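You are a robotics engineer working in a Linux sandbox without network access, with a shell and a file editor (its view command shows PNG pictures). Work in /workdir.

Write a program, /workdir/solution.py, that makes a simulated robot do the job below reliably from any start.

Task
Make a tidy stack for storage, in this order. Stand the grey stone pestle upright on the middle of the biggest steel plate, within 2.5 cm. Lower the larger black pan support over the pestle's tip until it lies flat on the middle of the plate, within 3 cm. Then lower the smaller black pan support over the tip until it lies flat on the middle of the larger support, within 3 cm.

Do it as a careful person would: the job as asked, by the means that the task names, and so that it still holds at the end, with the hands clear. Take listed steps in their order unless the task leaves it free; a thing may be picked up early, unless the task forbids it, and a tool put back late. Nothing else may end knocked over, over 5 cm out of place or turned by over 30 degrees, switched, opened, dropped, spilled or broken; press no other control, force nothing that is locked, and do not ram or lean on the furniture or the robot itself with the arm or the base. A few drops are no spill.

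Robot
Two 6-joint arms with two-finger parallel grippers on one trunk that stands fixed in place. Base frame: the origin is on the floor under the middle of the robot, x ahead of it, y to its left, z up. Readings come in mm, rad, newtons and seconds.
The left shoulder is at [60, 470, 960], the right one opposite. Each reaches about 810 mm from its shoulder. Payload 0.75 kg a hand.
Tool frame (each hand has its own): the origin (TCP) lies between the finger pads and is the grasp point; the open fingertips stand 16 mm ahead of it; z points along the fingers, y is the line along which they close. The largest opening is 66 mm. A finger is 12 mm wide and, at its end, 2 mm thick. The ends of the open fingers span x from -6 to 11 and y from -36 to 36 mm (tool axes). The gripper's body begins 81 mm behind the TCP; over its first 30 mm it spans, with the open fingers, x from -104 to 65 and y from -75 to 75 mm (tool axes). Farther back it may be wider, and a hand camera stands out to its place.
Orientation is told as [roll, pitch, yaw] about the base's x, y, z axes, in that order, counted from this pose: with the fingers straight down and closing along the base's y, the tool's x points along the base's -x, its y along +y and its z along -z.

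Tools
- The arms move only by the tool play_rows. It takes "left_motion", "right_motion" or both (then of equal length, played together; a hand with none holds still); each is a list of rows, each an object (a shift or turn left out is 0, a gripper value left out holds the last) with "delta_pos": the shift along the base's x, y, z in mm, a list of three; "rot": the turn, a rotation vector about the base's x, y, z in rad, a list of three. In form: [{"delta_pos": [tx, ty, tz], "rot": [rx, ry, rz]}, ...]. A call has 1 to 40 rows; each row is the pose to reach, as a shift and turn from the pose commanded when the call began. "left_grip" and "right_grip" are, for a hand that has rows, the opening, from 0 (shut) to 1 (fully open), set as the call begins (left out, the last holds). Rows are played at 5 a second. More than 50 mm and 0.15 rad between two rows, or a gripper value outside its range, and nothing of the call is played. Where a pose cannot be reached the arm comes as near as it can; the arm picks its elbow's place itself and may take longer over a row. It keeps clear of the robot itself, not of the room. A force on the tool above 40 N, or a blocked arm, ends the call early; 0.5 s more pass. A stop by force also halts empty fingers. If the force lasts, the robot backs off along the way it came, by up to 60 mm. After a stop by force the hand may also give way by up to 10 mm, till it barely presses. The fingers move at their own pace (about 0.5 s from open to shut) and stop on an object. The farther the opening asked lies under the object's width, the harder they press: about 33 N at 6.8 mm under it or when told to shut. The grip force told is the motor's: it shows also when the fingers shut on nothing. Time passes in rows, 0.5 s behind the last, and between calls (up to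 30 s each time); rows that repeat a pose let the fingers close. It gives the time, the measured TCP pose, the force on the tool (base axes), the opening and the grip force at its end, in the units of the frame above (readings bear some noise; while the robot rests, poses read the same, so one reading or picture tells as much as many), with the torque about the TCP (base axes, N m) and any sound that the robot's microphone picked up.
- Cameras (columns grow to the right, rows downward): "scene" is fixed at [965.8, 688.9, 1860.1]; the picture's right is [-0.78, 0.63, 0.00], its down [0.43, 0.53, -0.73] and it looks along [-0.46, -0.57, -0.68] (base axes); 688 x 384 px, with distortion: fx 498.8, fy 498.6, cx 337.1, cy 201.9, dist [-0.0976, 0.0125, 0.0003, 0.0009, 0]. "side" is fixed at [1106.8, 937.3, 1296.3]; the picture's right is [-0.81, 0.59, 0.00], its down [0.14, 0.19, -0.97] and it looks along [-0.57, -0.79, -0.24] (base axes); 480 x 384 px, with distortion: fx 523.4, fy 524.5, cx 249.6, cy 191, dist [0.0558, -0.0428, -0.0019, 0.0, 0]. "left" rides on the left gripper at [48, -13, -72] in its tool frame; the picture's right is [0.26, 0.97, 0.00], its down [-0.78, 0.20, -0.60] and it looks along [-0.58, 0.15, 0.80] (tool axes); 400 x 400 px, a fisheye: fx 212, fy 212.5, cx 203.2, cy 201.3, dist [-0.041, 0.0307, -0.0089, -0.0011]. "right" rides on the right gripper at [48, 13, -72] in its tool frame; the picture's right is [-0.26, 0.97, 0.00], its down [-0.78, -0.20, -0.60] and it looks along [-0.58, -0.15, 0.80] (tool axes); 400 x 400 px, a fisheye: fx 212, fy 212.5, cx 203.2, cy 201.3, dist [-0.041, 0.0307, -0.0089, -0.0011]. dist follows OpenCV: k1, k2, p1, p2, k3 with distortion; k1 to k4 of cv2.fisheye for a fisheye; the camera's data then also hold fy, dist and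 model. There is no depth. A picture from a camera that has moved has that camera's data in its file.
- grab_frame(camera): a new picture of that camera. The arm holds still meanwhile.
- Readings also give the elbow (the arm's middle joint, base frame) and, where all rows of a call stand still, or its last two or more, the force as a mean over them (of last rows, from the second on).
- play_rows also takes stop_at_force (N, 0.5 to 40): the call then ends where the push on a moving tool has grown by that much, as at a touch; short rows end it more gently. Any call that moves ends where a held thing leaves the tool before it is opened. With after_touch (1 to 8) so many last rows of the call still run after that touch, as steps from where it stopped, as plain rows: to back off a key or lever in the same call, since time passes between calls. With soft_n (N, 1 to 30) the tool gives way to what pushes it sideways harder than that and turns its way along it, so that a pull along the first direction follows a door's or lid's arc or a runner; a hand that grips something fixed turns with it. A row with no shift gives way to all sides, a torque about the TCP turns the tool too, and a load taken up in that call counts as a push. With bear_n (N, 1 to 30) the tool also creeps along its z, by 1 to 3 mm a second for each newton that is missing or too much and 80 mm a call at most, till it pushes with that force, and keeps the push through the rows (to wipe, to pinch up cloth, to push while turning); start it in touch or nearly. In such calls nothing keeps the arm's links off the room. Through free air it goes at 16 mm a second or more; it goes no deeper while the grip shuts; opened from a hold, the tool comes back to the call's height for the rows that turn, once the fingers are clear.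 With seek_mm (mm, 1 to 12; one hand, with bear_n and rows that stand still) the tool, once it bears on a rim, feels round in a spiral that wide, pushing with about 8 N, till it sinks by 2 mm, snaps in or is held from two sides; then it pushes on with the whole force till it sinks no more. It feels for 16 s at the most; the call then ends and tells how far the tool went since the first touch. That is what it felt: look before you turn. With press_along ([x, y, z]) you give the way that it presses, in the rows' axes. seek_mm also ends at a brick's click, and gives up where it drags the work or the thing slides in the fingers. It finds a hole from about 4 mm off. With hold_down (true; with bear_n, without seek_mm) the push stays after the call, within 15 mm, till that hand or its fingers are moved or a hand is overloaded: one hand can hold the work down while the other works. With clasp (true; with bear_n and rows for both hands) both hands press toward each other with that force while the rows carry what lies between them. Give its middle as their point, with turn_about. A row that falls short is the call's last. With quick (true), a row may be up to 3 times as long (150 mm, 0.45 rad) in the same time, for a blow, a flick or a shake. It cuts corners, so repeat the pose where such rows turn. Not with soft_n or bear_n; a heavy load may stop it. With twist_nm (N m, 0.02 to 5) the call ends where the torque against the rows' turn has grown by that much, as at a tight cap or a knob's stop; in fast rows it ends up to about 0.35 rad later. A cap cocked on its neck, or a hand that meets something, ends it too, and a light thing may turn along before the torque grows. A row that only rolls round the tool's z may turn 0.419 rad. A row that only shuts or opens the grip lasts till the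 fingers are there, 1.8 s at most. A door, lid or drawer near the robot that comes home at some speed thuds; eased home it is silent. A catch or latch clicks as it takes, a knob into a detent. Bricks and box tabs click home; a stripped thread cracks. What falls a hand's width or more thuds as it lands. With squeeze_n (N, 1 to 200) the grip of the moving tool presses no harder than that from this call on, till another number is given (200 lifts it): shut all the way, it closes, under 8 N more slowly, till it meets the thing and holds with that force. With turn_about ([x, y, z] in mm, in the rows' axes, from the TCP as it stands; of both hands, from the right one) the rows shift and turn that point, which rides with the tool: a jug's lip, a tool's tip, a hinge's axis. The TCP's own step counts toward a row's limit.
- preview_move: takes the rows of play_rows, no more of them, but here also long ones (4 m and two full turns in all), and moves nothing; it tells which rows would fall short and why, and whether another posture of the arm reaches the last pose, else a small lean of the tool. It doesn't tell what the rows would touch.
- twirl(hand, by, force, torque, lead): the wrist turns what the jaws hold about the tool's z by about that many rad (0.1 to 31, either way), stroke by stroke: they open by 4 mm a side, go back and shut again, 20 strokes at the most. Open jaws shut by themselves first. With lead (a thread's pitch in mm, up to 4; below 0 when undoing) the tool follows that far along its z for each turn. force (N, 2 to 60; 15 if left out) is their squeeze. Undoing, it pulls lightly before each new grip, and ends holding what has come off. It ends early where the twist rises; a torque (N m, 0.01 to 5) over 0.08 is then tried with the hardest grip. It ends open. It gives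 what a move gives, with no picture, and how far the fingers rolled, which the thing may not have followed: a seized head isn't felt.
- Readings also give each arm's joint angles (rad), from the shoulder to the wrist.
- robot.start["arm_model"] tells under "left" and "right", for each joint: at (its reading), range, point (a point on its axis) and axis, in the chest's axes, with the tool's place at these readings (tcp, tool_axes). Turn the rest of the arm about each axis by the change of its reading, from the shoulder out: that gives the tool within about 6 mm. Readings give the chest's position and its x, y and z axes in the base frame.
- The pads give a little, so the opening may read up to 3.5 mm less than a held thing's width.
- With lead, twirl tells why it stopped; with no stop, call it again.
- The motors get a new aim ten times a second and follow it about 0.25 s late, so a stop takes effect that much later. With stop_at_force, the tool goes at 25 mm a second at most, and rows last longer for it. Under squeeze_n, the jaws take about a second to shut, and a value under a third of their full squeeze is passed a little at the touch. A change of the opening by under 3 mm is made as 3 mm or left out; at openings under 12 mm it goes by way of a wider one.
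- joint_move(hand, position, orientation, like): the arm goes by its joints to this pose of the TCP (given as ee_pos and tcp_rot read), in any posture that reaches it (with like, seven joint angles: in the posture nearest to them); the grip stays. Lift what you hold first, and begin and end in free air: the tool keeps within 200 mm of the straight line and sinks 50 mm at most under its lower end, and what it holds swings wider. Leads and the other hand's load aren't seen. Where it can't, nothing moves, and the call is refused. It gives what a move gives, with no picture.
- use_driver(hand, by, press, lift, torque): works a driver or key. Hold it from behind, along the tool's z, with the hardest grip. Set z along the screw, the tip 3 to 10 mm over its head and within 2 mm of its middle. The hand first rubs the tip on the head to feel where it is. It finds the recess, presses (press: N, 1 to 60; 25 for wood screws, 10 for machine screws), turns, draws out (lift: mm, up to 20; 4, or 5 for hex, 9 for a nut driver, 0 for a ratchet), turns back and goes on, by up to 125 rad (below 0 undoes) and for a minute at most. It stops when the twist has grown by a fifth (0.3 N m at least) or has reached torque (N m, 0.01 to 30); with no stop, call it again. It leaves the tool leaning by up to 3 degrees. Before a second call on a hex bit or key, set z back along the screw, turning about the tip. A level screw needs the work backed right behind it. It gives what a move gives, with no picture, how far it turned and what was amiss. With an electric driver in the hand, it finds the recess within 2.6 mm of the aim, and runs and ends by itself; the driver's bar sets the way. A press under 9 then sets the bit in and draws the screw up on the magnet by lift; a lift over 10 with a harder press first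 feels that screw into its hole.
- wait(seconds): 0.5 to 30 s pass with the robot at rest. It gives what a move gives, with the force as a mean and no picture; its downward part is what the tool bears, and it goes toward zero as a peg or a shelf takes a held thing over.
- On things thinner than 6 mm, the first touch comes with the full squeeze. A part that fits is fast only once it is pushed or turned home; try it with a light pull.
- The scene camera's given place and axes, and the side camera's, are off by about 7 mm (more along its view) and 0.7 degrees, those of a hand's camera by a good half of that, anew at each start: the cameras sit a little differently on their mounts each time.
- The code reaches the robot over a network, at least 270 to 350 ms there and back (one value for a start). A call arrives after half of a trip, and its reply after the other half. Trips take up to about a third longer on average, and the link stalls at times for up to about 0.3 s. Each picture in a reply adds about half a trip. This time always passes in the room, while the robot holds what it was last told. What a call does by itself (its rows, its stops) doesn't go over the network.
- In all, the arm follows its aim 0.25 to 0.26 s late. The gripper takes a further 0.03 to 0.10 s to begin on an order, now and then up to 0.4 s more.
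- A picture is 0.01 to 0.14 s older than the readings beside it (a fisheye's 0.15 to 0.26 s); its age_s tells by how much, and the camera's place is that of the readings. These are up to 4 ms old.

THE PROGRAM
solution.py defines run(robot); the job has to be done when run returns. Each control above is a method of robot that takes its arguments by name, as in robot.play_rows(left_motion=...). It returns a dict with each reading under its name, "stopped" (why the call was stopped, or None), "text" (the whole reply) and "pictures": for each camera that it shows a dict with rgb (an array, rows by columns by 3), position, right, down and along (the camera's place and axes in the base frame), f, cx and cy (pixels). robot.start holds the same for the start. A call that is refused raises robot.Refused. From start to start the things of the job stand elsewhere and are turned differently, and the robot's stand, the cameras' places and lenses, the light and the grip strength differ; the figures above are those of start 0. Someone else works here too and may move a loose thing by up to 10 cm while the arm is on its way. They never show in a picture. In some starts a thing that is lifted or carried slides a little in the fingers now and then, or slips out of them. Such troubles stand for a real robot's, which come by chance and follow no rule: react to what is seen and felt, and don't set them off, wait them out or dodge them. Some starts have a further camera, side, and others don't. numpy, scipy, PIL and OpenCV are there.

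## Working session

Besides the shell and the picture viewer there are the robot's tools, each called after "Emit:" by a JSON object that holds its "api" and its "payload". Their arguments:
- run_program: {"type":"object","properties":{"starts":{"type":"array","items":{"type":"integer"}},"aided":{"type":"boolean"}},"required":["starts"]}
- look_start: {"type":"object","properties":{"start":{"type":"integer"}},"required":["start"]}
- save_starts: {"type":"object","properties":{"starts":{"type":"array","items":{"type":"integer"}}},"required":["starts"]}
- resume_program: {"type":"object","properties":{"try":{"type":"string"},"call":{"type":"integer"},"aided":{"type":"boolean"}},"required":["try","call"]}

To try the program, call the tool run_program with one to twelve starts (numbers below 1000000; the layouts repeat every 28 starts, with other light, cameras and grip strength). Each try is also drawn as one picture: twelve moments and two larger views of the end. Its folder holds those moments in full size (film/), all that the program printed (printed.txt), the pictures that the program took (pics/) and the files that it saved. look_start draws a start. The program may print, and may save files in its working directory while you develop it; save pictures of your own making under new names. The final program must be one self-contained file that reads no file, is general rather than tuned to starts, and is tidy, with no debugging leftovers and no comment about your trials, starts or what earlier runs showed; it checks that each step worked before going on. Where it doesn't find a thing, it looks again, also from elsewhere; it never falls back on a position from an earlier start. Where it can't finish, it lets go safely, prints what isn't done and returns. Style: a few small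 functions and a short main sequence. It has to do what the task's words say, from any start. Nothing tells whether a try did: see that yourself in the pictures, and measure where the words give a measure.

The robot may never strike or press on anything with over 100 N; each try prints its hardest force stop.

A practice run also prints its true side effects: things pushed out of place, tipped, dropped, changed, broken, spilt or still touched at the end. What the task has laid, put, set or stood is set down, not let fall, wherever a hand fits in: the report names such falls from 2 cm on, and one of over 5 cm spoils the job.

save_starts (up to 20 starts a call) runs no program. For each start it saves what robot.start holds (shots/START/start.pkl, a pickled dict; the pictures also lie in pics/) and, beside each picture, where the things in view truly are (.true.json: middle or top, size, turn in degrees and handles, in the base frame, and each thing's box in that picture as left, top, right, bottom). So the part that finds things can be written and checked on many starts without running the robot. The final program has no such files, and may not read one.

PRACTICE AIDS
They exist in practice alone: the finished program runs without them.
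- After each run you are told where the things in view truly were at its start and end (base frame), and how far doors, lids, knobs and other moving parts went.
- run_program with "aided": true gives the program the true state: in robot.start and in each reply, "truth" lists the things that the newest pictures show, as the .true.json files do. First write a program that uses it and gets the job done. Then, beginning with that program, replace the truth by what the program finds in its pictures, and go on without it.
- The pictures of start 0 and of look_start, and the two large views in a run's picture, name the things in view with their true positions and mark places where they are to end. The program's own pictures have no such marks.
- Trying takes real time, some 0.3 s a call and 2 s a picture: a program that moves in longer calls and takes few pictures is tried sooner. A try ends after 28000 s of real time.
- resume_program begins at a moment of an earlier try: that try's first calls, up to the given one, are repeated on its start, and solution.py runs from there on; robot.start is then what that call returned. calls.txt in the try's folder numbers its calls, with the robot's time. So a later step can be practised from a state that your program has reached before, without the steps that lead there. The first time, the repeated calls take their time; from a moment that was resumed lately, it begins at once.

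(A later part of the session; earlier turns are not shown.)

View /workdir/v/m0.png

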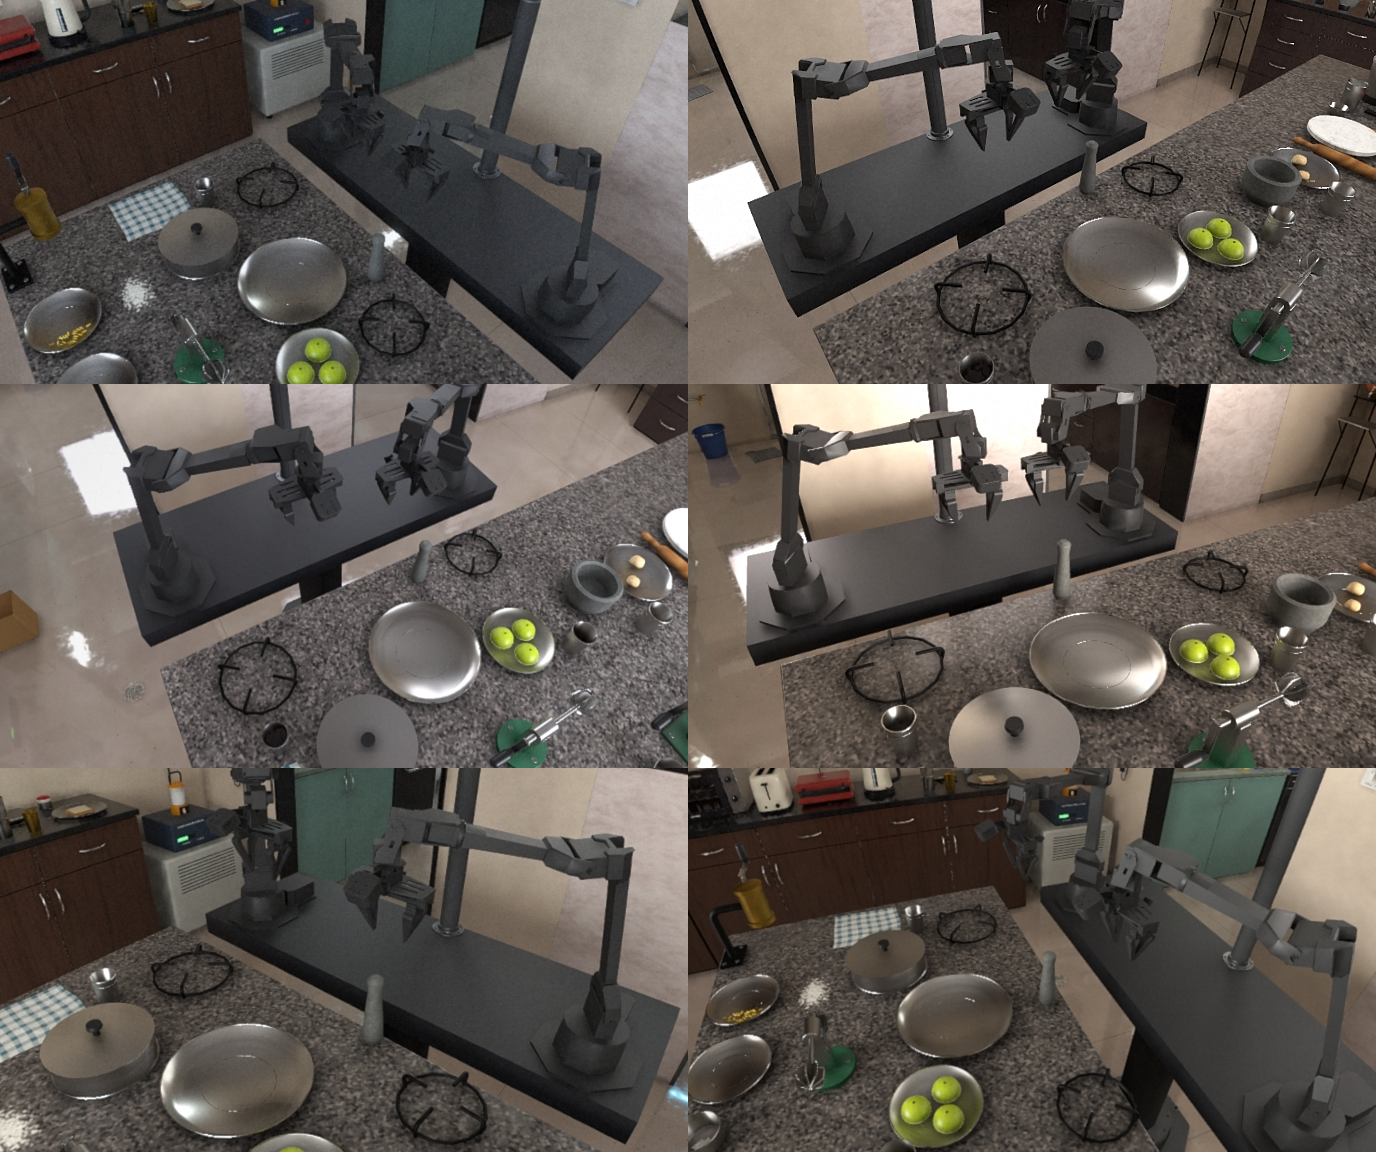

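View /workdir/v/m1.png

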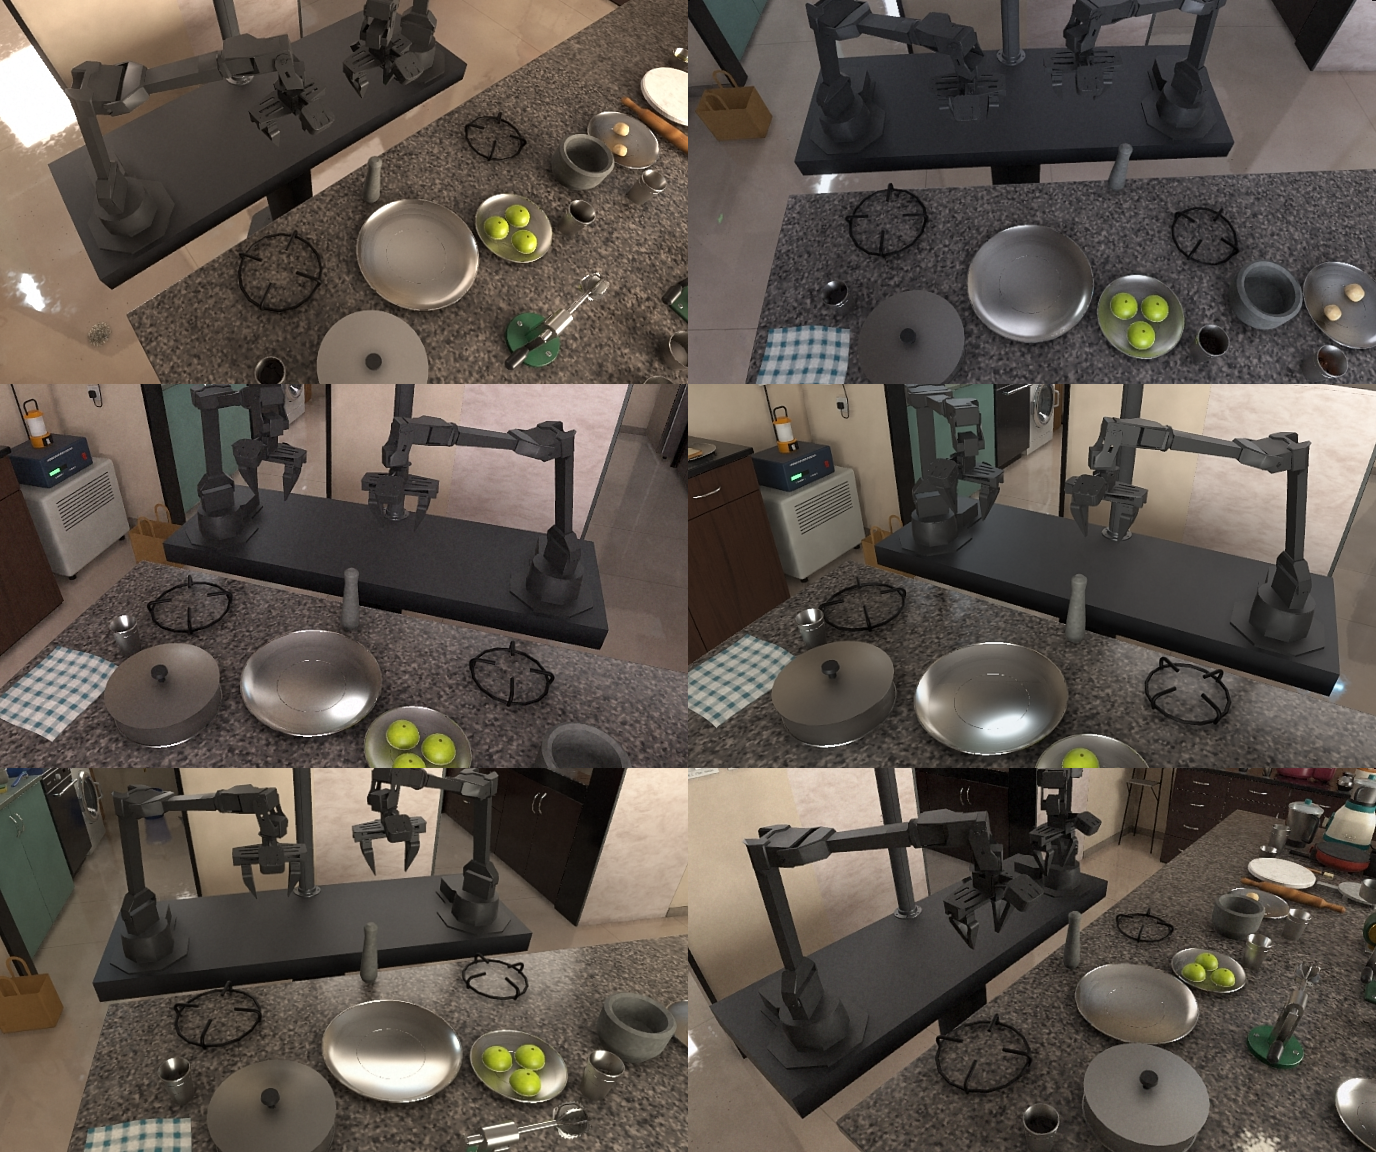

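```bash
cd /workdir; cat > crops.py <<'E'
import cv2,numpy as np,json,sys
def crop(s,cam,name,S=260,pad=8):
    im=cv2.imread(f'shots/{s}/pics/000_{cam}.png')
    for t in json.load(open(f'shots/{s}/pics/000_{cam}.true.json'))['things']:
        if t['name']==name and 'box' in t:
            l,tp,r,b=t['box']; c=((l+r)/2,(tp+b)/2); w=max(r-l,b-tp)/2+pad
            M=np.array([[S/2/w,0,S/2-c[0]*S/2/w],[0,S/2/w,S/2-c[1]*S/2/w]])
            o=cv2.warpAffine(im,M,(S,S),flags=cv2.INTER_CUBIC)
            return np.clip(255*(o/255.)**0.7,0,255).astype(np.uint8)
    return np.zeros((S,S,3),np.uint8)
rows=[]
for n in ['middle pan support','near pan support','stone pestle']:
    for cam in ['scene','side']:
        rows.append(np.hstack([crop(s,cam,n,S=250) for s in (1,3,8,9,10,15)]))
cv2.imwrite('v/c.png',np.vstack(rows))
E
python3 crops.py
```

```text
(no output)
```

View /workdir/v/c.png

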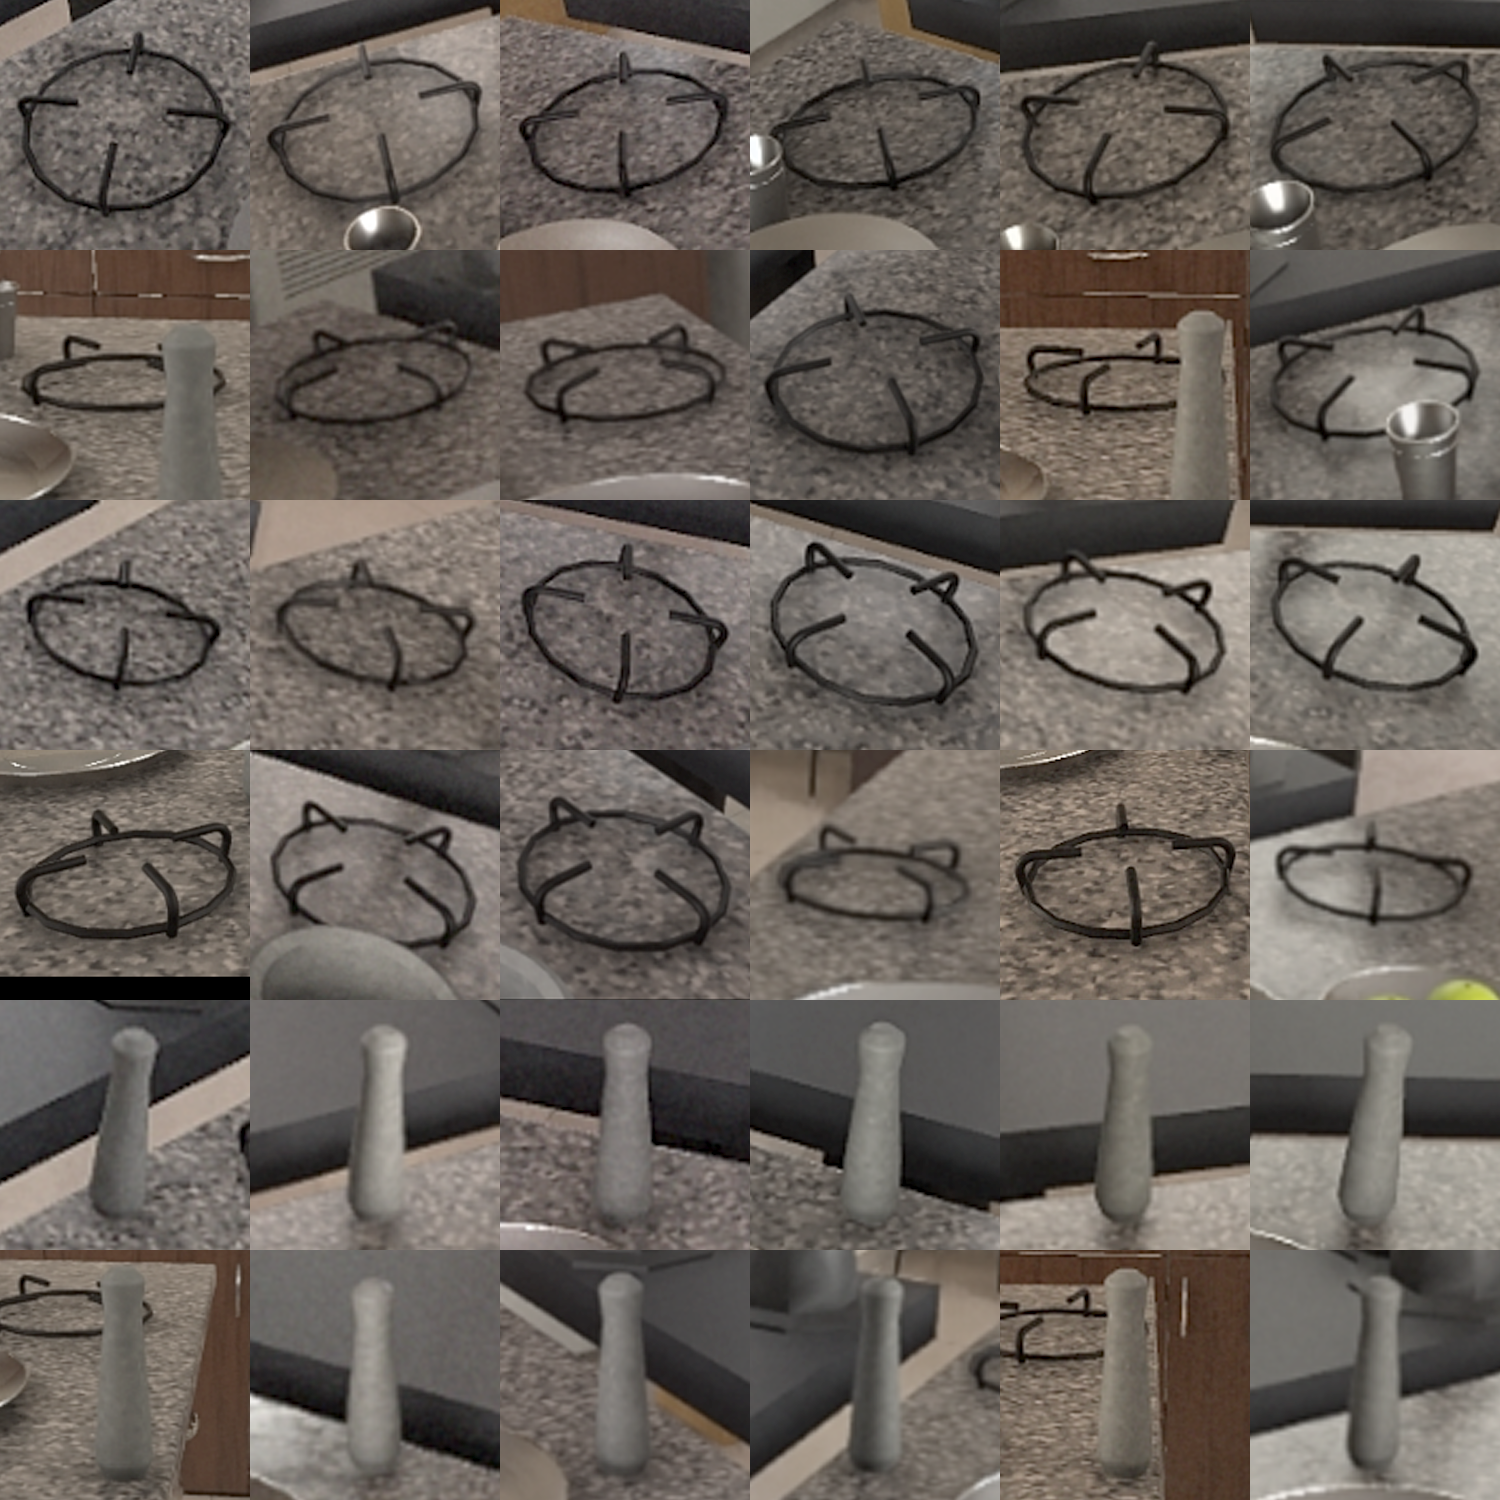

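```bash
cd /workdir; cat > solution.py <<'E'
import numpy as np, pickle, os
from scipy.spatial.transform import Rotation as Rot
R0=np.diag([-1.,1,-1])
LOG=[]
def ori(head,pitch,roll=0):
    return (Rot.from_euler('z',head,degrees=True)*Rot.from_euler('y',-pitch,degrees=True)).as_matrix()@R0@Rot.from_euler('z',roll,degrees=True).as_matrix()
class B:
    def __init__(s,robot): s.r=robot; s.last=robot.start
    def pose(s,h):
        return np.array(s.last[h+'_ee_pos']),Rot.from_euler('xyz',s.last[h+'_tcp_rot']).as_matrix()@R0
    def move(s,h,p,R,step=30,**kw):
        p0,R0_=s.pose(h)
        d=np.array(p)-p0; w=Rot.from_matrix(R@R0_.T).as_rotvec()
        n=int(max(1,np.ceil(np.linalg.norm(d)/step),np.ceil(np.linalg.norm(w)/0.12)))
        rows=[dict(delta_pos=list(d*k/n),rot=list(w*k/n)) for k in list(range(1,n+1))+[n]]
        s.last=s.r.play_rows(**{h+'_motion':rows},**kw)
        p1,R1=s.pose(h)
        print(h,'t',s.last['time_s'],'err',np.round(p1-p,1),np.round(np.degrees(Rot.from_matrix(R1@R.T).as_rotvec()),1),'F',s.last[h+'_contact_force'],'q',s.last[h+'_joint angles'],s.last['stopped'],list(s.last.get('pictures',{})))
    def shot(s,c,tag):
        r=s.r.grab_frame(camera=c)
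        LOG.append(dict(tag=tag,cam=c,reply=r,last={k:v for k,v in s.last.items() if k!='pictures'}))
        return r
def run(robot):
    b=B(robot)
    print(os.getcwd(),os.listdir('.'),os.path.exists('/workdir/shots'))
    T={t['name']:t for t in robot.start['truth']} if isinstance(robot.start['truth'],list) else robot.start['truth']
    print(T)
    big=np.array(T['middle pan support']['centre']); small=np.array(T['near pan support']['centre']); pes=np.array(T['stone pestle']['centre'])
    def go(h,p,R,tag):
        for i in range(3): b.move(h,p,R)
        b.shot(h,tag)
    print(b.shot('left','start')['text'])
    go('left',[300,300,1100],ori(-30,0),'l0')
    print(b.last['text'])
    for i,(hd,pt,back,z) in enumerate([(40,0,40,980),(40,0,50,930),(90,20,110,960),(90,45,130,950),(90,45,110,920),(60,45,130,950),(20,45,120,950)]):
        u=np.array([np.cos(np.radians(hd)),np.sin(np.radians(hd)),0])
        p=big-back*u; p[2]=z
        go('right',p,ori(hd,pt),f'big{i}')
    b.shot('scene','s0'); b.shot('side','s0')
    go('right',[330,-300,1080],ori(30,30),'r1')
    for i,(hd,pt,back,z) in enumerate([(-30,0,40,1000),(-60,20,100,960),(-87,45,120,950),(-87,45,100,920)]):
        u=np.array([np.cos(np.radians(hd)),np.sin(np.radians(hd)),0])
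        p=small-back*u; p[2]=z
        go('left',p,ori(hd,pt),f'small{i}')
    b.shot('scene','s1'); b.shot('side','s1')
    go('left',[350,300,1020],ori(-60,45),'l1')
    for i,(hd,pt,back,z) in enumerate([(-45,30,110,1020),(-45,60,120,980),(-45,60,60,980),(-45,75,60,970)]):
        u=np.array([np.cos(np.radians(hd)),np.sin(np.radians(hd)),0])
        p=pes-back*u; p[2]=z
        go('left',p,ori(hd,pt),f'pes{i}')
    b.shot('scene','s2'); b.shot('side','s2'); b.shot('right','s2')
    pickle.dump(LOG,open('log.pkl','wb'))
E
```

```text
(no output)
```

Emit:
{"api": "run_program", "payload": {"starts": [0], "aided": true}}

```text
start 0: the program ran to its end; ended at 93 s after 80 calls; force stops 0; side effects: none; picture: runs/003_start0/film.png
truly, at the start (base frame, mm): stone pestle middle [392.0, 122.0, 936.0], turned -16.0 degrees; steel dinner plate middle [570.0, 10.0, 872.0], turned 90.0 degrees; middle pan support middle [425.0, -334.0, 878.0], turned -90.0 degrees; near pan support middle [461.0, 263.0, 878.0], turned 3.0 degrees; fourth top prep drawer middle [440.0, 165.0, 717.0], slid to 0.0 (shut 0.0, open 290.0); sweet lime half middle [635.0, 205.0, 878.0], turned -90.0 degrees
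truly, at the end (base frame, mm): stone pestle middle [392.0, 122.0, 936.0], turned -16.0 degrees; steel dinner plate middle [570.0, 10.0, 872.0], turned 90.0 degrees; middle pan support middle [425.0, -334.0, 878.0], turned -90.0 degrees; near pan support middle [461.0, 263.0, 878.0], turned 3.0 degrees; fourth top prep drawer middle [440.0, 165.0, 717.0], slid to 0.0 (shut 0.0, open 290.0); sweet lime half middle [635.0, 205.0, 878.0], turned -90.0 degrees; mustard seed tumbler middle [600.0, -390.0, 895.0], turned -90.0 degrees; sweet lime half middle [645.0, 270.0, 878.0], turned -90.0 degrees; fruit plate middle [660.0, 235.0, 869.0], turned -90.0 degrees; fifth top prep drawer middle [440.0, -305.0, 717.0], slid to 0.0 (shut 0.0, open 290.0); sweet lime half middle [700.0, 230.0, 878.0], turned -90.0 degrees; spice box lid middle [700.0, -230.0, 932.0], turned -90.0 degrees; round spice box middle [700.0, -230.0, 888.0], turned -90.0 degrees
truly, parts that move: fourth top prep drawer slides from 0 (shut) to 290 (open) mm: 0 at the start, 0 to 0 on the way, 0 at the end; fifth top prep drawer slides from 0 (shut) to 290 (open) mm: 0 at the start, 0 to 0 on the way, 0 at the end; third top prep drawer slides from 0 (shut) to 290 (open) mm: 0 at the start, 0 to 0 on the way, 0 at the end
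0.243, 0.0, 1.838, 0.831, 1.278, -2.005] None []
left t 63.0 err [ 0.5 -0.3  0.1] [-0.2 -0.2 -0.2] F [-9.4, -0.6, 0.9] q [-0.138, 0.243, 0.0, 1.838, 0.831, 1.278, -2.005] None []
left t 65.0 err [3.1 0.7 3.7] [ 0.2 -0.2 -0.3] F [4.3, 1.8, 5.9] q [-0.087, 0.29, 0.0, 1.864, 0.86, 1.192, -2.032] None []
left t 66.2 err [-0.6 -0.1 -2.3] [0.1 0.  0.2] F [6.2, 1.2, 4.6] q [-0.086, 0.29, 0.0, 1.888, 0.869, 1.175, -2.046] None []
left t 67.4 err [-1.  -0.3 -2.3] [0.  0.3 0.2] F [-6.7, -1.6, 0.5] q [-0.086, 0.29, 0.0, 1.888, 0.869, 1.176, -2.042] None []
left t 71.2 err [ 2.9  1.1 -0.3] [ 0.4  0.7 -0.4] F [12.0, 0.8, 2.0] q [0.206, -0.374, 0.0, 2.278, 0.787, 0.84, -1.271] None []
left t 72.5 err [-0.4  0.1 -0.2] [ 0.1 -0.2  0.1] F [13.7, -0.1, 2.7] q [0.216, -0.393, 0.0, 2.299, 0.794, 0.817, -1.269] None []
left t 73.7 err [-0.6  0.  -0.2] [ 0.1 -0.1  0.2] F [11.2, -1.3, 2.8] q [0.216, -0.393, 0.0, 2.299, 0.796, 0.817, -1.269] None []
left t 76.1 err [-3.1  1.3  0.6] [-0.  -1.  -0.1] F [-5.9, 9.4, -5.7] q [0.84, -0.278, 0.0, 2.093, -0.052, 0.794, 0.077] None []
left t 77.4 err [-1.1 -1.1  0.1] [ 0.2  0.2 -0.2] F [-8.3, 8.0, -6.1] q [0.831, -0.258, 0.0, 2.07, -0.028, 0.813, 0.056] None []
left t 78.6 err [ 0.6 -0.3  0.3] [ 0.3  0.3 -0.2] F [-7.9, 6.7, -6.8] q [0.826, -0.257, 0.0, 2.068, -0.024, 0.815, 0.047] None []
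left t 81.1 err [ 5.1 -3.7  3.5] [3.6 4.6 0.4] F [8.6, -9.8, 1.2] q [0.834, -0.353, 0.0, 2.492, -0.6, 0.068, 0.641] None []
left t 82.3 err [ 5.3 -2.3  4.5] [3.4 3.8 0.4] F [10.1, -9.3, 0.9] q [0.834, -0.358, 0.0, 2.501, -0.822, 0.061, 0.859] None []
left t 83.3 err [ 3.4 -3.2  3.8] [ 3.2  3.5 -0.3] F [7.8, -9.9, 2.0] q [0.834, -0.358, 0.0, 2.508, -0.876, 0.045, 0.902] None []
left t 84.9 err [-38.8  39.6   4.1] [ 3.2  3.3 -0.4] F [-2.7, -0.3, 1.8] q [0.833, -0.36, 0.0, 2.51, -0.904, 0.04, 0.927] None []
left t 85.9 err [-37.6  38.9   5.3] [ 2.9  3.3 -0.4] F [-9.1, 7.9, 0.6] q [0.831, -0.358, 0.0, 2.505, -0.871, 0.038, 0.897] None []
left t 87.0 err [-34.7  36.4   5.7] [ 2.5  3.1 -0.8] F [-10.3, 7.3, -0.4] q [0.82, -0.346, 0.0, 2.499, -0.887, 0.016, 0.904] None []
left t 88.5 err [-34.4  36.1  16.2] [13.1 13.7 -0.8] F [-9.3, 6.2, 0.5] q [0.819, -0.346, 0.0, 2.498, -0.878, 0.016, 0.897] None []
left t 89.6 err [-34.3  35.8  16.7] [13.  13.6 -0.8] F [-8.0, 6.1, -0.1] q [0.819, -0.346, 0.0, 2.498, -0.878, 0.016, 0.897] None []
left t 90.6 err [-34.1  35.7  17. ] [13.  13.6 -0.8] F [-8.1, 5.3, 0.9] q [0.819, -0.346, 0.0, 2.496, -0.878, 0.016, 0.897] None []
```

```bash
cd /workdir; ls runs/* ; ls runs/003_start0/*/ | head -80; cut -c1-260 runs/003_start0/printed.txt | head -100; tail -20 runs/003_start0/calls.txt | cut -c1-300
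```

```text
calls.txt
film
film.png
log.pkl
pics
printed.txt
solution.py
runs/003_start0/film/:
00_0s.png
01_11s.png
02_19s.png
03_31s.png
04_41s.png
05_47s.png
06_53s.png
07_63s.png
08_74s.png
09_85s.png
10_91s.png
11_93s.png

runs/003_start0/pics/:
000_left.json
000_left.png
000_right.json
000_right.png
000_scene.json
000_scene.png
000_side.json
000_side.png
001_left.json
001_left.png
006_left.json
006_left.png
011_right.json
011_right.png
015_right.json
015_right.png
020_right.json
020_right.png
025_right.json
025_right.png
030_right.json
030_right.png
035_right.json
035_right.png
040_right.json
040_right.png
041_scene.json
041_scene.png
042_side.json
042_side.png
047_right.json
047_right.png
052_left.json
052_left.png
057_left.json
057_left.png
062_left.json
062_left.png
066_left.json
066_left.png
067_scene.json
067_scene.png
068_side.json
068_side.png
073_left.json
073_left.png
077_left.json
077_left.png
082_left.json
082_left.png
087_left.json
087_left.png
092_left.json
092_left.png
093_scene.json
093_scene.png
094_side.json
094_side.png
095_right.json
095_right.png
/workdir/runs/003_start0 ['.link', 'solution.py', 'printed.txt', 'pics'] True
{'stone pestle': {'name': 'stone pestle', 'centre': [392.0, 122.0, 936.0], 'size': [42.0, 42.0, 152.0], 'yaw': -16.0, 'tilt': 0, 'foot_top_z': [860.0, 1012.0], 'handles': [[392.0, 122.0, 960.0]]}, 'steel dinner plate': {'name': 'steel dinner plate', 'centre': 
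taken
left t 2.8 err [ 1.7 -0.2 -1.3] [-0.5  1.   0.1] F [10.5, -9.0, 5.0] q [0.602, -0.199, 0.0, 1.66, 0.017, 1.689, 0.08] None []
left t 4.1 err [0.8 0.8 0.4] [-0.   0.2  0.1] F [10.5, -7.0, 7.3] q [0.611, -0.206, 0.0, 1.662, 0.003, 1.689, 0.087] None []
left t 5.3 err [-0.4 -0.4  0.7] [ 0.1  0.1 -0. ] F [10.3, -5.9, 6.1] q [0.618, -0.208, 0.0, 1.663, 0.002, 1.689, 0.094] None []
time_s: 5.3
left_ee_pos: [299.6, 299.6, 1100.7]
left_tcp_rot: [0.0, 0.003, -0.524]
left_contact_force: [10.3, -5.9, 6.1]
left_ft_torque: [-0.07, 0.12, -0.04]
left_width: 66.1
left_grasp_force: 0.1
left_joint angles: [0.618, -0.208, 0.0, 1.663, 0.002, 1.689, 0.094]
left_elbow: [57.0, 472.0, 1265.9]
right_ee_pos: [266.3, -114.5, 1080.6]
right_tcp_rot: [-0.01, 0.005, 0.0]
right_contact_force: [-0.9, -4.1, -3.2]
right_ft_torque: [0.28, -0.07, 0.04]
right_width: 66.1
right_grasp_force: 0.2
right_joint angles: [1.045, 0.192, 0.0, 1.255, 0.0, 1.707, 1.044]
right_elbow: [118.0, -369.9, 1243.1]
left joints allow a turn about the tool's z of: [3.142, -2.967]
chest position: [0.1, -0.1, 960.1]
chest axes: [[1.0, 0.0, 0.0], [0.0, 1.0, 0.0], [0.0, 0.0, 1.0]]
right t 8.9 err [-0.5  0.   7.1] [0.9 0.4 0.1] F [2.1, 1.1, 6.4] q [0.309, 0.005, 0.0, 1.81, 0.017, 1.328, -0.396] None []
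right t 10.1 err [ 0.2 -1.   0.5] [ 0.4 -0.2  0.1] F [2.9, 0.0, 6.7] q [0.312, 0.007, 0.0, 1.831, 0.005, 1.3, -0.389] None []
right t 11.3 err [-0.9 -0.7 -2.2] [-0.   0.5 -0.4] F [-6.8, -2.8, -0.2] q [0.316, 0.016, 0.0, 1.831, 0.002, 1.304, -0.375] None []
right t 13.3 err [2.1 1.1 2.6] [ 0.1 -0.1  0.1] F [2.7, 1.5, 7.0] q [0.309, 0.042, 0.0, 1.958, 0.0, 1.141, -0.391] None []
right t 14.5 err [-0.6 -1.1 -2.4] [-0.3  0.1  0.2] F [4.3, 0.5, 5.9] q [0.309, 0.044, 0.0, 1.976, -0.007, 1.127, -0.391] None []
right t 15.8 err [-1.1  0.3 -2.8] [ 0.1  0.3 -0.2] F [1.0, 1.0, 0.8] q [0.309, 0.044, 0.0, 1.976, 0.002, 1.127, -0.387] None []
right t 18.9 err [-3.5 -0.7 -0.1] [0.7 0.4 0. ] F [-13.3, 2.3, -3.4] q [-0.124, 0.086, 0.0, 1.85, 0.374, 1.279, -1.817] None []
right t 20.2 err [-0.9 -0.2 -0.4] [-0.1  0.2  0.1] F [-14.2, 0.3, -1.3] q [-0.115, 0.091, 0.0, 1.84, 0.36, 1.276, -1.806] None []
right t 21.4 err [0.3 0.6 0.4] [0.2 0.1 0.1] F [-12.5, 2.1, -1.8] q [-0.115, 0.093, 0.0, 1.836, 0.365, 1.274, -1.805] None []
right t 23.8 err [5.  0.1 3. ] [-0.7 -0.9 -0.8] F [1.1, 1.3, 4.5] q [-0.349, 0.227, 0.0, 1.84, 0.733, 1.424, -2.161] None []
right t 25.0 err [-0.2  0.7 -0.2] [ 0.2  0.1 -0.2] F [2.4, 1.6, 4.0] q [-0.354, 0.234, 0.0, 1.85, 0.735, 1.438, -2.169] None []
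right t 26.2 err [-1.4  0.7 -0.6] [0.4 0.2 0.3] F [-3.9, 3.2, 2.4] q [-0.356, 0.237, 0.0, 1.85, 0.735, 1.445, -2.178] None []
right t 28.2 err [ 0.  -2.2  2.5] [-0.2  0.  -0.2] F [2.4, -1.9, 5.4] q [-0.311, 0.264, 0.0, 1.909, 0.759, 1.342, -2.204] None []
right t 29.4 err [ 0.5 -0.4 -1.3] [-0.1 -0.   0.2] F [0.7, -1.4, 5.1] q [-0.305, 0.272, 0.0, 1.911, 0.764, 1.335, -2.213] None []
right t 30.7 err [ 0.4  0.1 -1.4] [-0.  -0.   0.1] F [1.2, -0.8, 2.6] q [-0.305, 0.274, 0.0, 1.913, 0.766, 1.335, -2.213] None []
right t 33.2 err [ 0.3  3.  -3.9] [0.5 1.  0.8] F [12.4, -4.3, -1.9] q [-0.396, -0.157, 0.0, 2.363, 0.923, 1.077, -1.972] None []
right t 34.5 err [-0.5  0.1  0.5] [ 0.  -0.1 -0.7] F [12.0, -6.4, -0.1] q [-0.407, -0.187, 0.0, 2.377, 0.932, 1.065, -1.969] None []
right t 35.7 err [-1.2  0.2  0.8] [-0.  -0.2 -0.5] F [-2.3, 3.2, -4.0] q [-0.408, -0.188, 0.0, 2.377, 0.93, 1.066, -1.972] None []
right t 38.6 err [ 1.3 -3.8  0. ] [-1.3  0.6  0. ] F [11.8, 2.9, 1.3] q [0.363, -0.649, 0.0, 2.712, -0.073, 0.312, 0.066] None []
right t 39.8 err [-0.3  1.1 -0.4] [-0.1 -0.1 -0.1] F [11.5, 3.4, 2.7] q [0.386, -0.653, 0.0, 2.723, -0.096, 0.29, 0.117] None []
right t 41.0 err [-0.8  1.1 -0.4] [ 0.  -0.   0.5] F [7.2, 3.7, -2.7] q [0.374, -0.656, 0.0, 2.723, -0.038, 0.29, 0.047] None []
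right t 44.8 err [ 0.1 -3.8  0.3] [ 0.  -0.4 -0.5] F [-6.6, -5.2, -8.9] q [0.571, -0.473, 0.0, 2.049, -0.035, 1.037, 0.063] None []
right t 46.1 err [-0.8  0.4  0. ] [ 0.  -0.2  0. ] F [-7.4, -6.0, -9.9] q [0.583, -0.466, 0.0, 2.044, -0.035, 1.038, 0.066] None []
right t 47.3 err [-0.1  1.2  0.5] [ 0.  -0.   0.1] F [-8.6, -3.1, -9.4] q [0.585, -0.461, 0.0, 2.037, -0.033, 1.044, 0.066] None []
left t 50.1 err [-4.8  2.6  1.9] [0. 0. 0.] F [-14.1, 6.2, -4.0] q [0.471, 0.169, 0.0, 1.548, 0.0, 1.424, -0.052] None []
left t 51.3 err [ 1.2 -0.3  0.1] [-0.1 -0.1  0. ] F [-14.7, 6.2, -3.8] q [0.471, 0.19, 0.0, 1.525, 0.0, 1.424, -0.052] None []
left t 52.5 err [ 1.7 -0.5  0.2] [-0.1 -0.2  0. ] F [-0.4, -0.2, 4.0] q [0.471, 0.19, 0.0, 1.525, 0.0, 1.422, -0.052] None []
left t 55.3 err [ 0.9 -3.7 -5.2] [-0.   1.2 -0.3] F [14.8, -3.3, 0.6] q [0.199, -0.023, 0.0, 1.998, 0.319, 0.977, -1.005] None []
left t 56.5 err [-0.1  0.4  0.1] [-0.1  0.  -0.1] F [14.4, -2.8, 2.1] q [0.188, -0.047, 0.0, 2.011, 0.323, 0.97, -1.016] None []
left t 57.8 err [-0.3  0.6  0. ] [-0.1  0.  -0. ] F [11.5, -2.3, 0.0] q [0.188, -0.047, 0.0, 2.011, 0.321, 0.97, -1.016] None []
left t 60.5 err [-3.5  0.3  5.2] [-0.7 -0.5  0.9] F [-13.7, -3.2, -1.5] q [-0.145, 0.215, 0.0, 1.862, 0.843, 1.271, -2.004] None []
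left t 61.8 err [ 0.8  1.6 -0.1] [-0.2 -0.1  0.1] F [-15.1, -1.8, -1.3] q [-0.143, 0.243, 0.0, 1.838, 0.831, 1.278, -2.005] None []
left t 63.0 err [ 0.5 -0.3  0.1] [-0.2 -0.2 -0.2] F [-9.4, -0.6, 0.9] q [-0.138, 0.243, 0.0, 1.838, 0.831, 1.278, -2.005] None []
left t 65.0 err [3.1 0.7 3.7] [ 0.2 -0.2 -0.3] F [4.3, 1.8, 5.9] q [-0.087, 0.29, 0.0, 1.864, 0.86, 1.192, -2.032] None []
left t 66.2 err [-0.6 -0.1 -2.3] [0.1 0.  0.2] F [6.2, 1.2, 4.6] q [-0.086, 0.29, 0.0, 1.888, 0.869, 1.175, -2.046] None []
left t 67.4 err [-1.  -0.3 -2.3] [0.  0.3 0.2] F [-6.7, -1.6, 0.5] q [-0.086, 0.29, 0.0, 1.888, 0.869, 1.176, -2.042] None []
left t 71.2 err [ 2.9  1.1 -0.3] [ 0.4  0.7 -0.4] F [12.0, 0.8, 2.0] q [0.206, -0.374, 0.0, 2.278, 0.787, 0.84, -1.271] None []
left t 72.5 err [-0.4  0.1 -0.2] [ 0.1 -0.2  0.1] F [13.7, -0.1, 2.7] q [0.216, -0.393, 0.0, 2.299, 0.794, 0.817, -1.269] None []
left t 73.7 err [-0.6  0.  -0.2] [ 0.1 -0.1  0.2] F [11.2, -1.3, 2.8] q [0.216, -0.393, 0.0, 2.299, 0.796, 0.817, -1.269] None []
left t 76.1 err [-3.1  1.3  0.6] [-0.  -1.  -0.1] F [-5.9, 9.4, -5.7] q [0.84, -0.278, 0.0, 2.093, -0.052, 0.794, 0.077] None []
left t 77.4 err [-1.1 -1.1  0.1] [ 0.2  0.2 -0.2] F [-8.3, 8.0, -6.1] q [0.831, -0.258, 0.0, 2.07, -0.028, 0.813, 0.056] None []
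left t 78.6 err [ 0.6 -0.3  0.3] [ 0.3  0.3 -0.2] F [-7.9, 6.7, -6.8] q [0.826, -0.257, 0.0, 2.068, -0.024, 0.815, 0.047] None []
left t 81.1 err [ 5.1 -3.7  3.5] [3.6 4.6 0.4] F [8.6, -9.8, 1.2] q [0.834, -0.353, 0.0, 2.492, -0.6, 0.068, 0.641] None []
left t 82.3 err [ 5.3 -2.3  4.5] [3.4 3.8 0.4] F [10.1, -9.3, 0.9] q [0.834, -0.358, 0.0, 2.501, -0.822, 0.061, 0.859] None []
left t 83.3 err [ 3.4 -3.2  3.8] [ 3.2  3.5 -0.3] F [7.8, -9.9, 2.0] q [0.834, -0.358, 0.0, 2.508, -0.876, 0.045, 0.902] None []
left t 84.9 err [-38.8  39.6   4.1] [ 3.2  3.3 -0.4] F [-2.7, -0.3, 1.8] q [0.833, -0.36, 0.0, 2.51, -0.904, 0.04, 0.927] None []
left t 85.9 err [-37.6  38.9   5.3] [ 2.9  3.3 -0.4] F [-9.1, 7.9, 0.6] q [0.831, -0.358, 0.0, 2.505, -0.871, 0.038, 0.897] None []
left t 87.0 err [-34.7  36.4   5.7] [ 2.5  3.1 -0.8] F [-10.3, 7.3, -0.4] q [0.82, -0.346, 0.0, 2.499, -0.887, 0.016, 0.904] None []
left t 88.5 err [-34.4  36.1  16.2] [13.1 13.7 -0.8] F [-9.3, 6.2, 0.5] q [0.819, -0.346, 0.0, 2.498, -0.878, 0.016, 0.897] None []
left t 89.6 err [-34.3  35.8  16.7] [13.  13.6 -0.8] F [-8.0, 6.1, -0.1] q [0.819, -0.346, 0.0, 2.498, -0.878, 0.016, 0.897] None []
left t 90.6 err [-34.1  35.7  17. ] [13.  13.6 -0.8] F [-8.1, 5.3, 0.9] q [0.819, -0.346, 0.0, 2.496, -0.878, 0.016, 0.897] None []
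61 74.0 s grab_frame
62 76.1 s play_rows
63 77.4 s play_rows
64 78.6 s play_rows
65 79.0 s grab_frame
66 81.1 s play_rows
67 82.3 s play_rows
68 83.3 s play_rows
69 83.7 s grab_frame
70 84.9 s play_rows
71 85.9 s play_rows
72 87.0 s play_rows
73 87.3 s grab_frame
74 88.5 s play_rows
75 89.6 s play_rows
76 90.6 s play_rows
77 90.9 s grab_frame
78 91.5 s grab_frame
79 91.9 s grab_frame
80 92.5 s grab_frame
```

View /workdir/runs/003_start0/film.png

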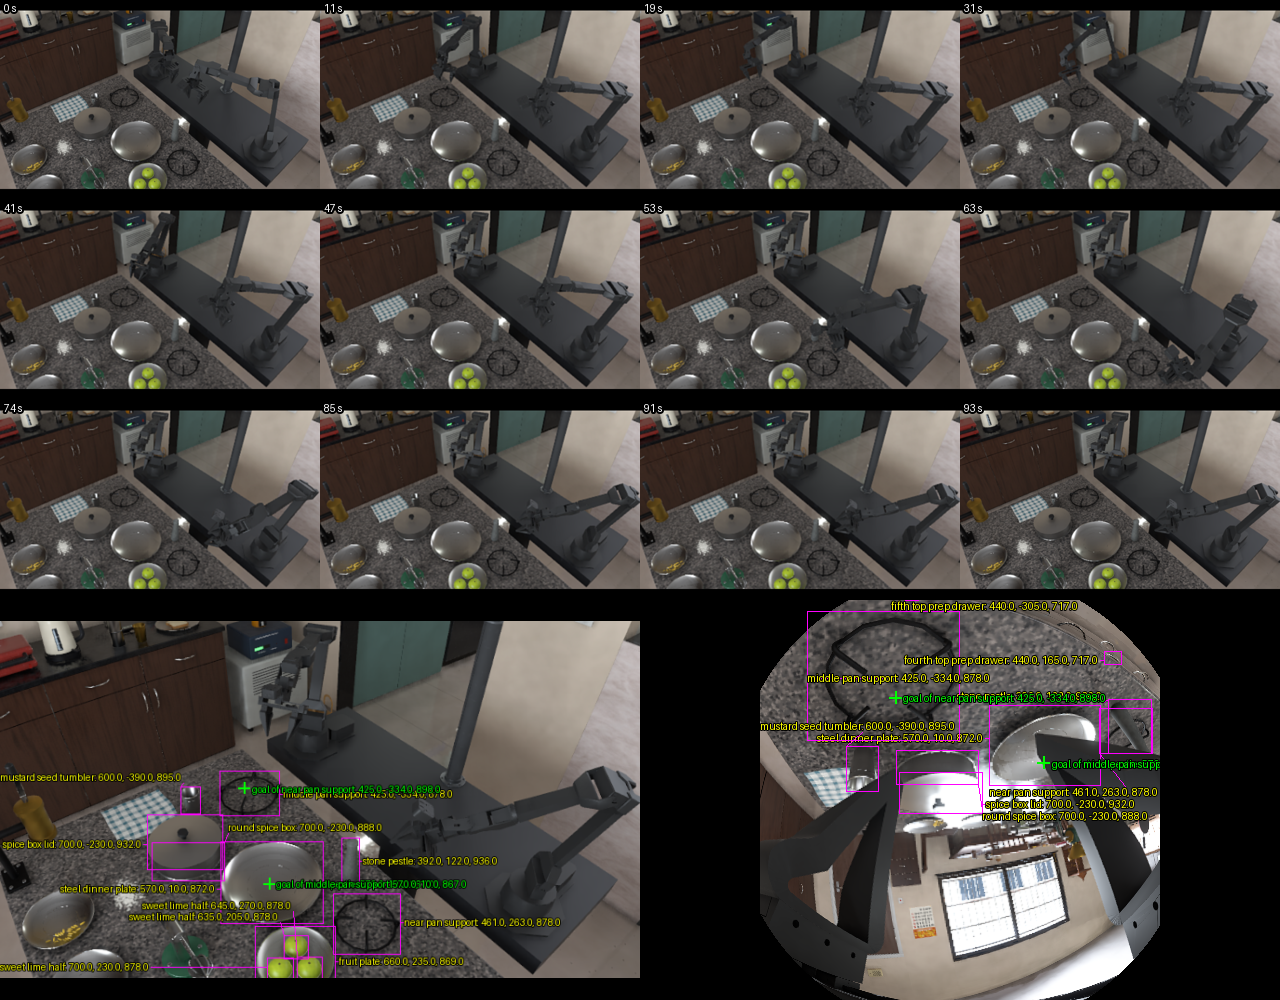

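```bash
cd /workdir; cat > mont.py <<'E'
import cv2,numpy as np,sys
def montage(ims,cols,out,scale=1,gamma=0.75,labels=None):
    o=[]
    for i,im in enumerate(ims):
        if isinstance(im,str): lab=im.split('/')[-1]; im=cv2.imread(im)
        else: lab=labels[i] if labels else ''
        im=np.clip(255*(im/255.)**gamma,0,255).astype(np.uint8)
        if scale!=1: im=cv2.resize(im,None,fx=scale,fy=scale,interpolation=cv2.INTER_CUBIC if scale>1 else cv2.INTER_AREA)
        im=im.copy(); cv2.putText(im,lab,(3,14),0,0.5,(0,255,255),1); o.append(im)
    H=max(a.shape[0] for a in o); W=max(a.shape[1] for a in o)
    o=[np.pad(a,((0,H-a.shape[0]),(0,W-a.shape[1]),(0,0))) for a in o]
    while len(o)%cols: o.append(np.zeros_like(o[0]))
    cv2.imwrite(out,np.vstack([np.hstack(o[i:i+cols]) for i in range(0,len(o),cols)]))
if __name__=='__main__':
    montage(sys.argv[4:],int(sys.argv[1]),sys.argv[3],float(sys.argv[2]))
E
cd runs/003_start0/pics; python3 /workdir/mont.py 4 1 /workdir/v/a.png 0{11,15,20,25,30,35,40,47}_right.png 0{52,57,62,66,73,77,82,92}_left.png
```

```text
(no output)
```

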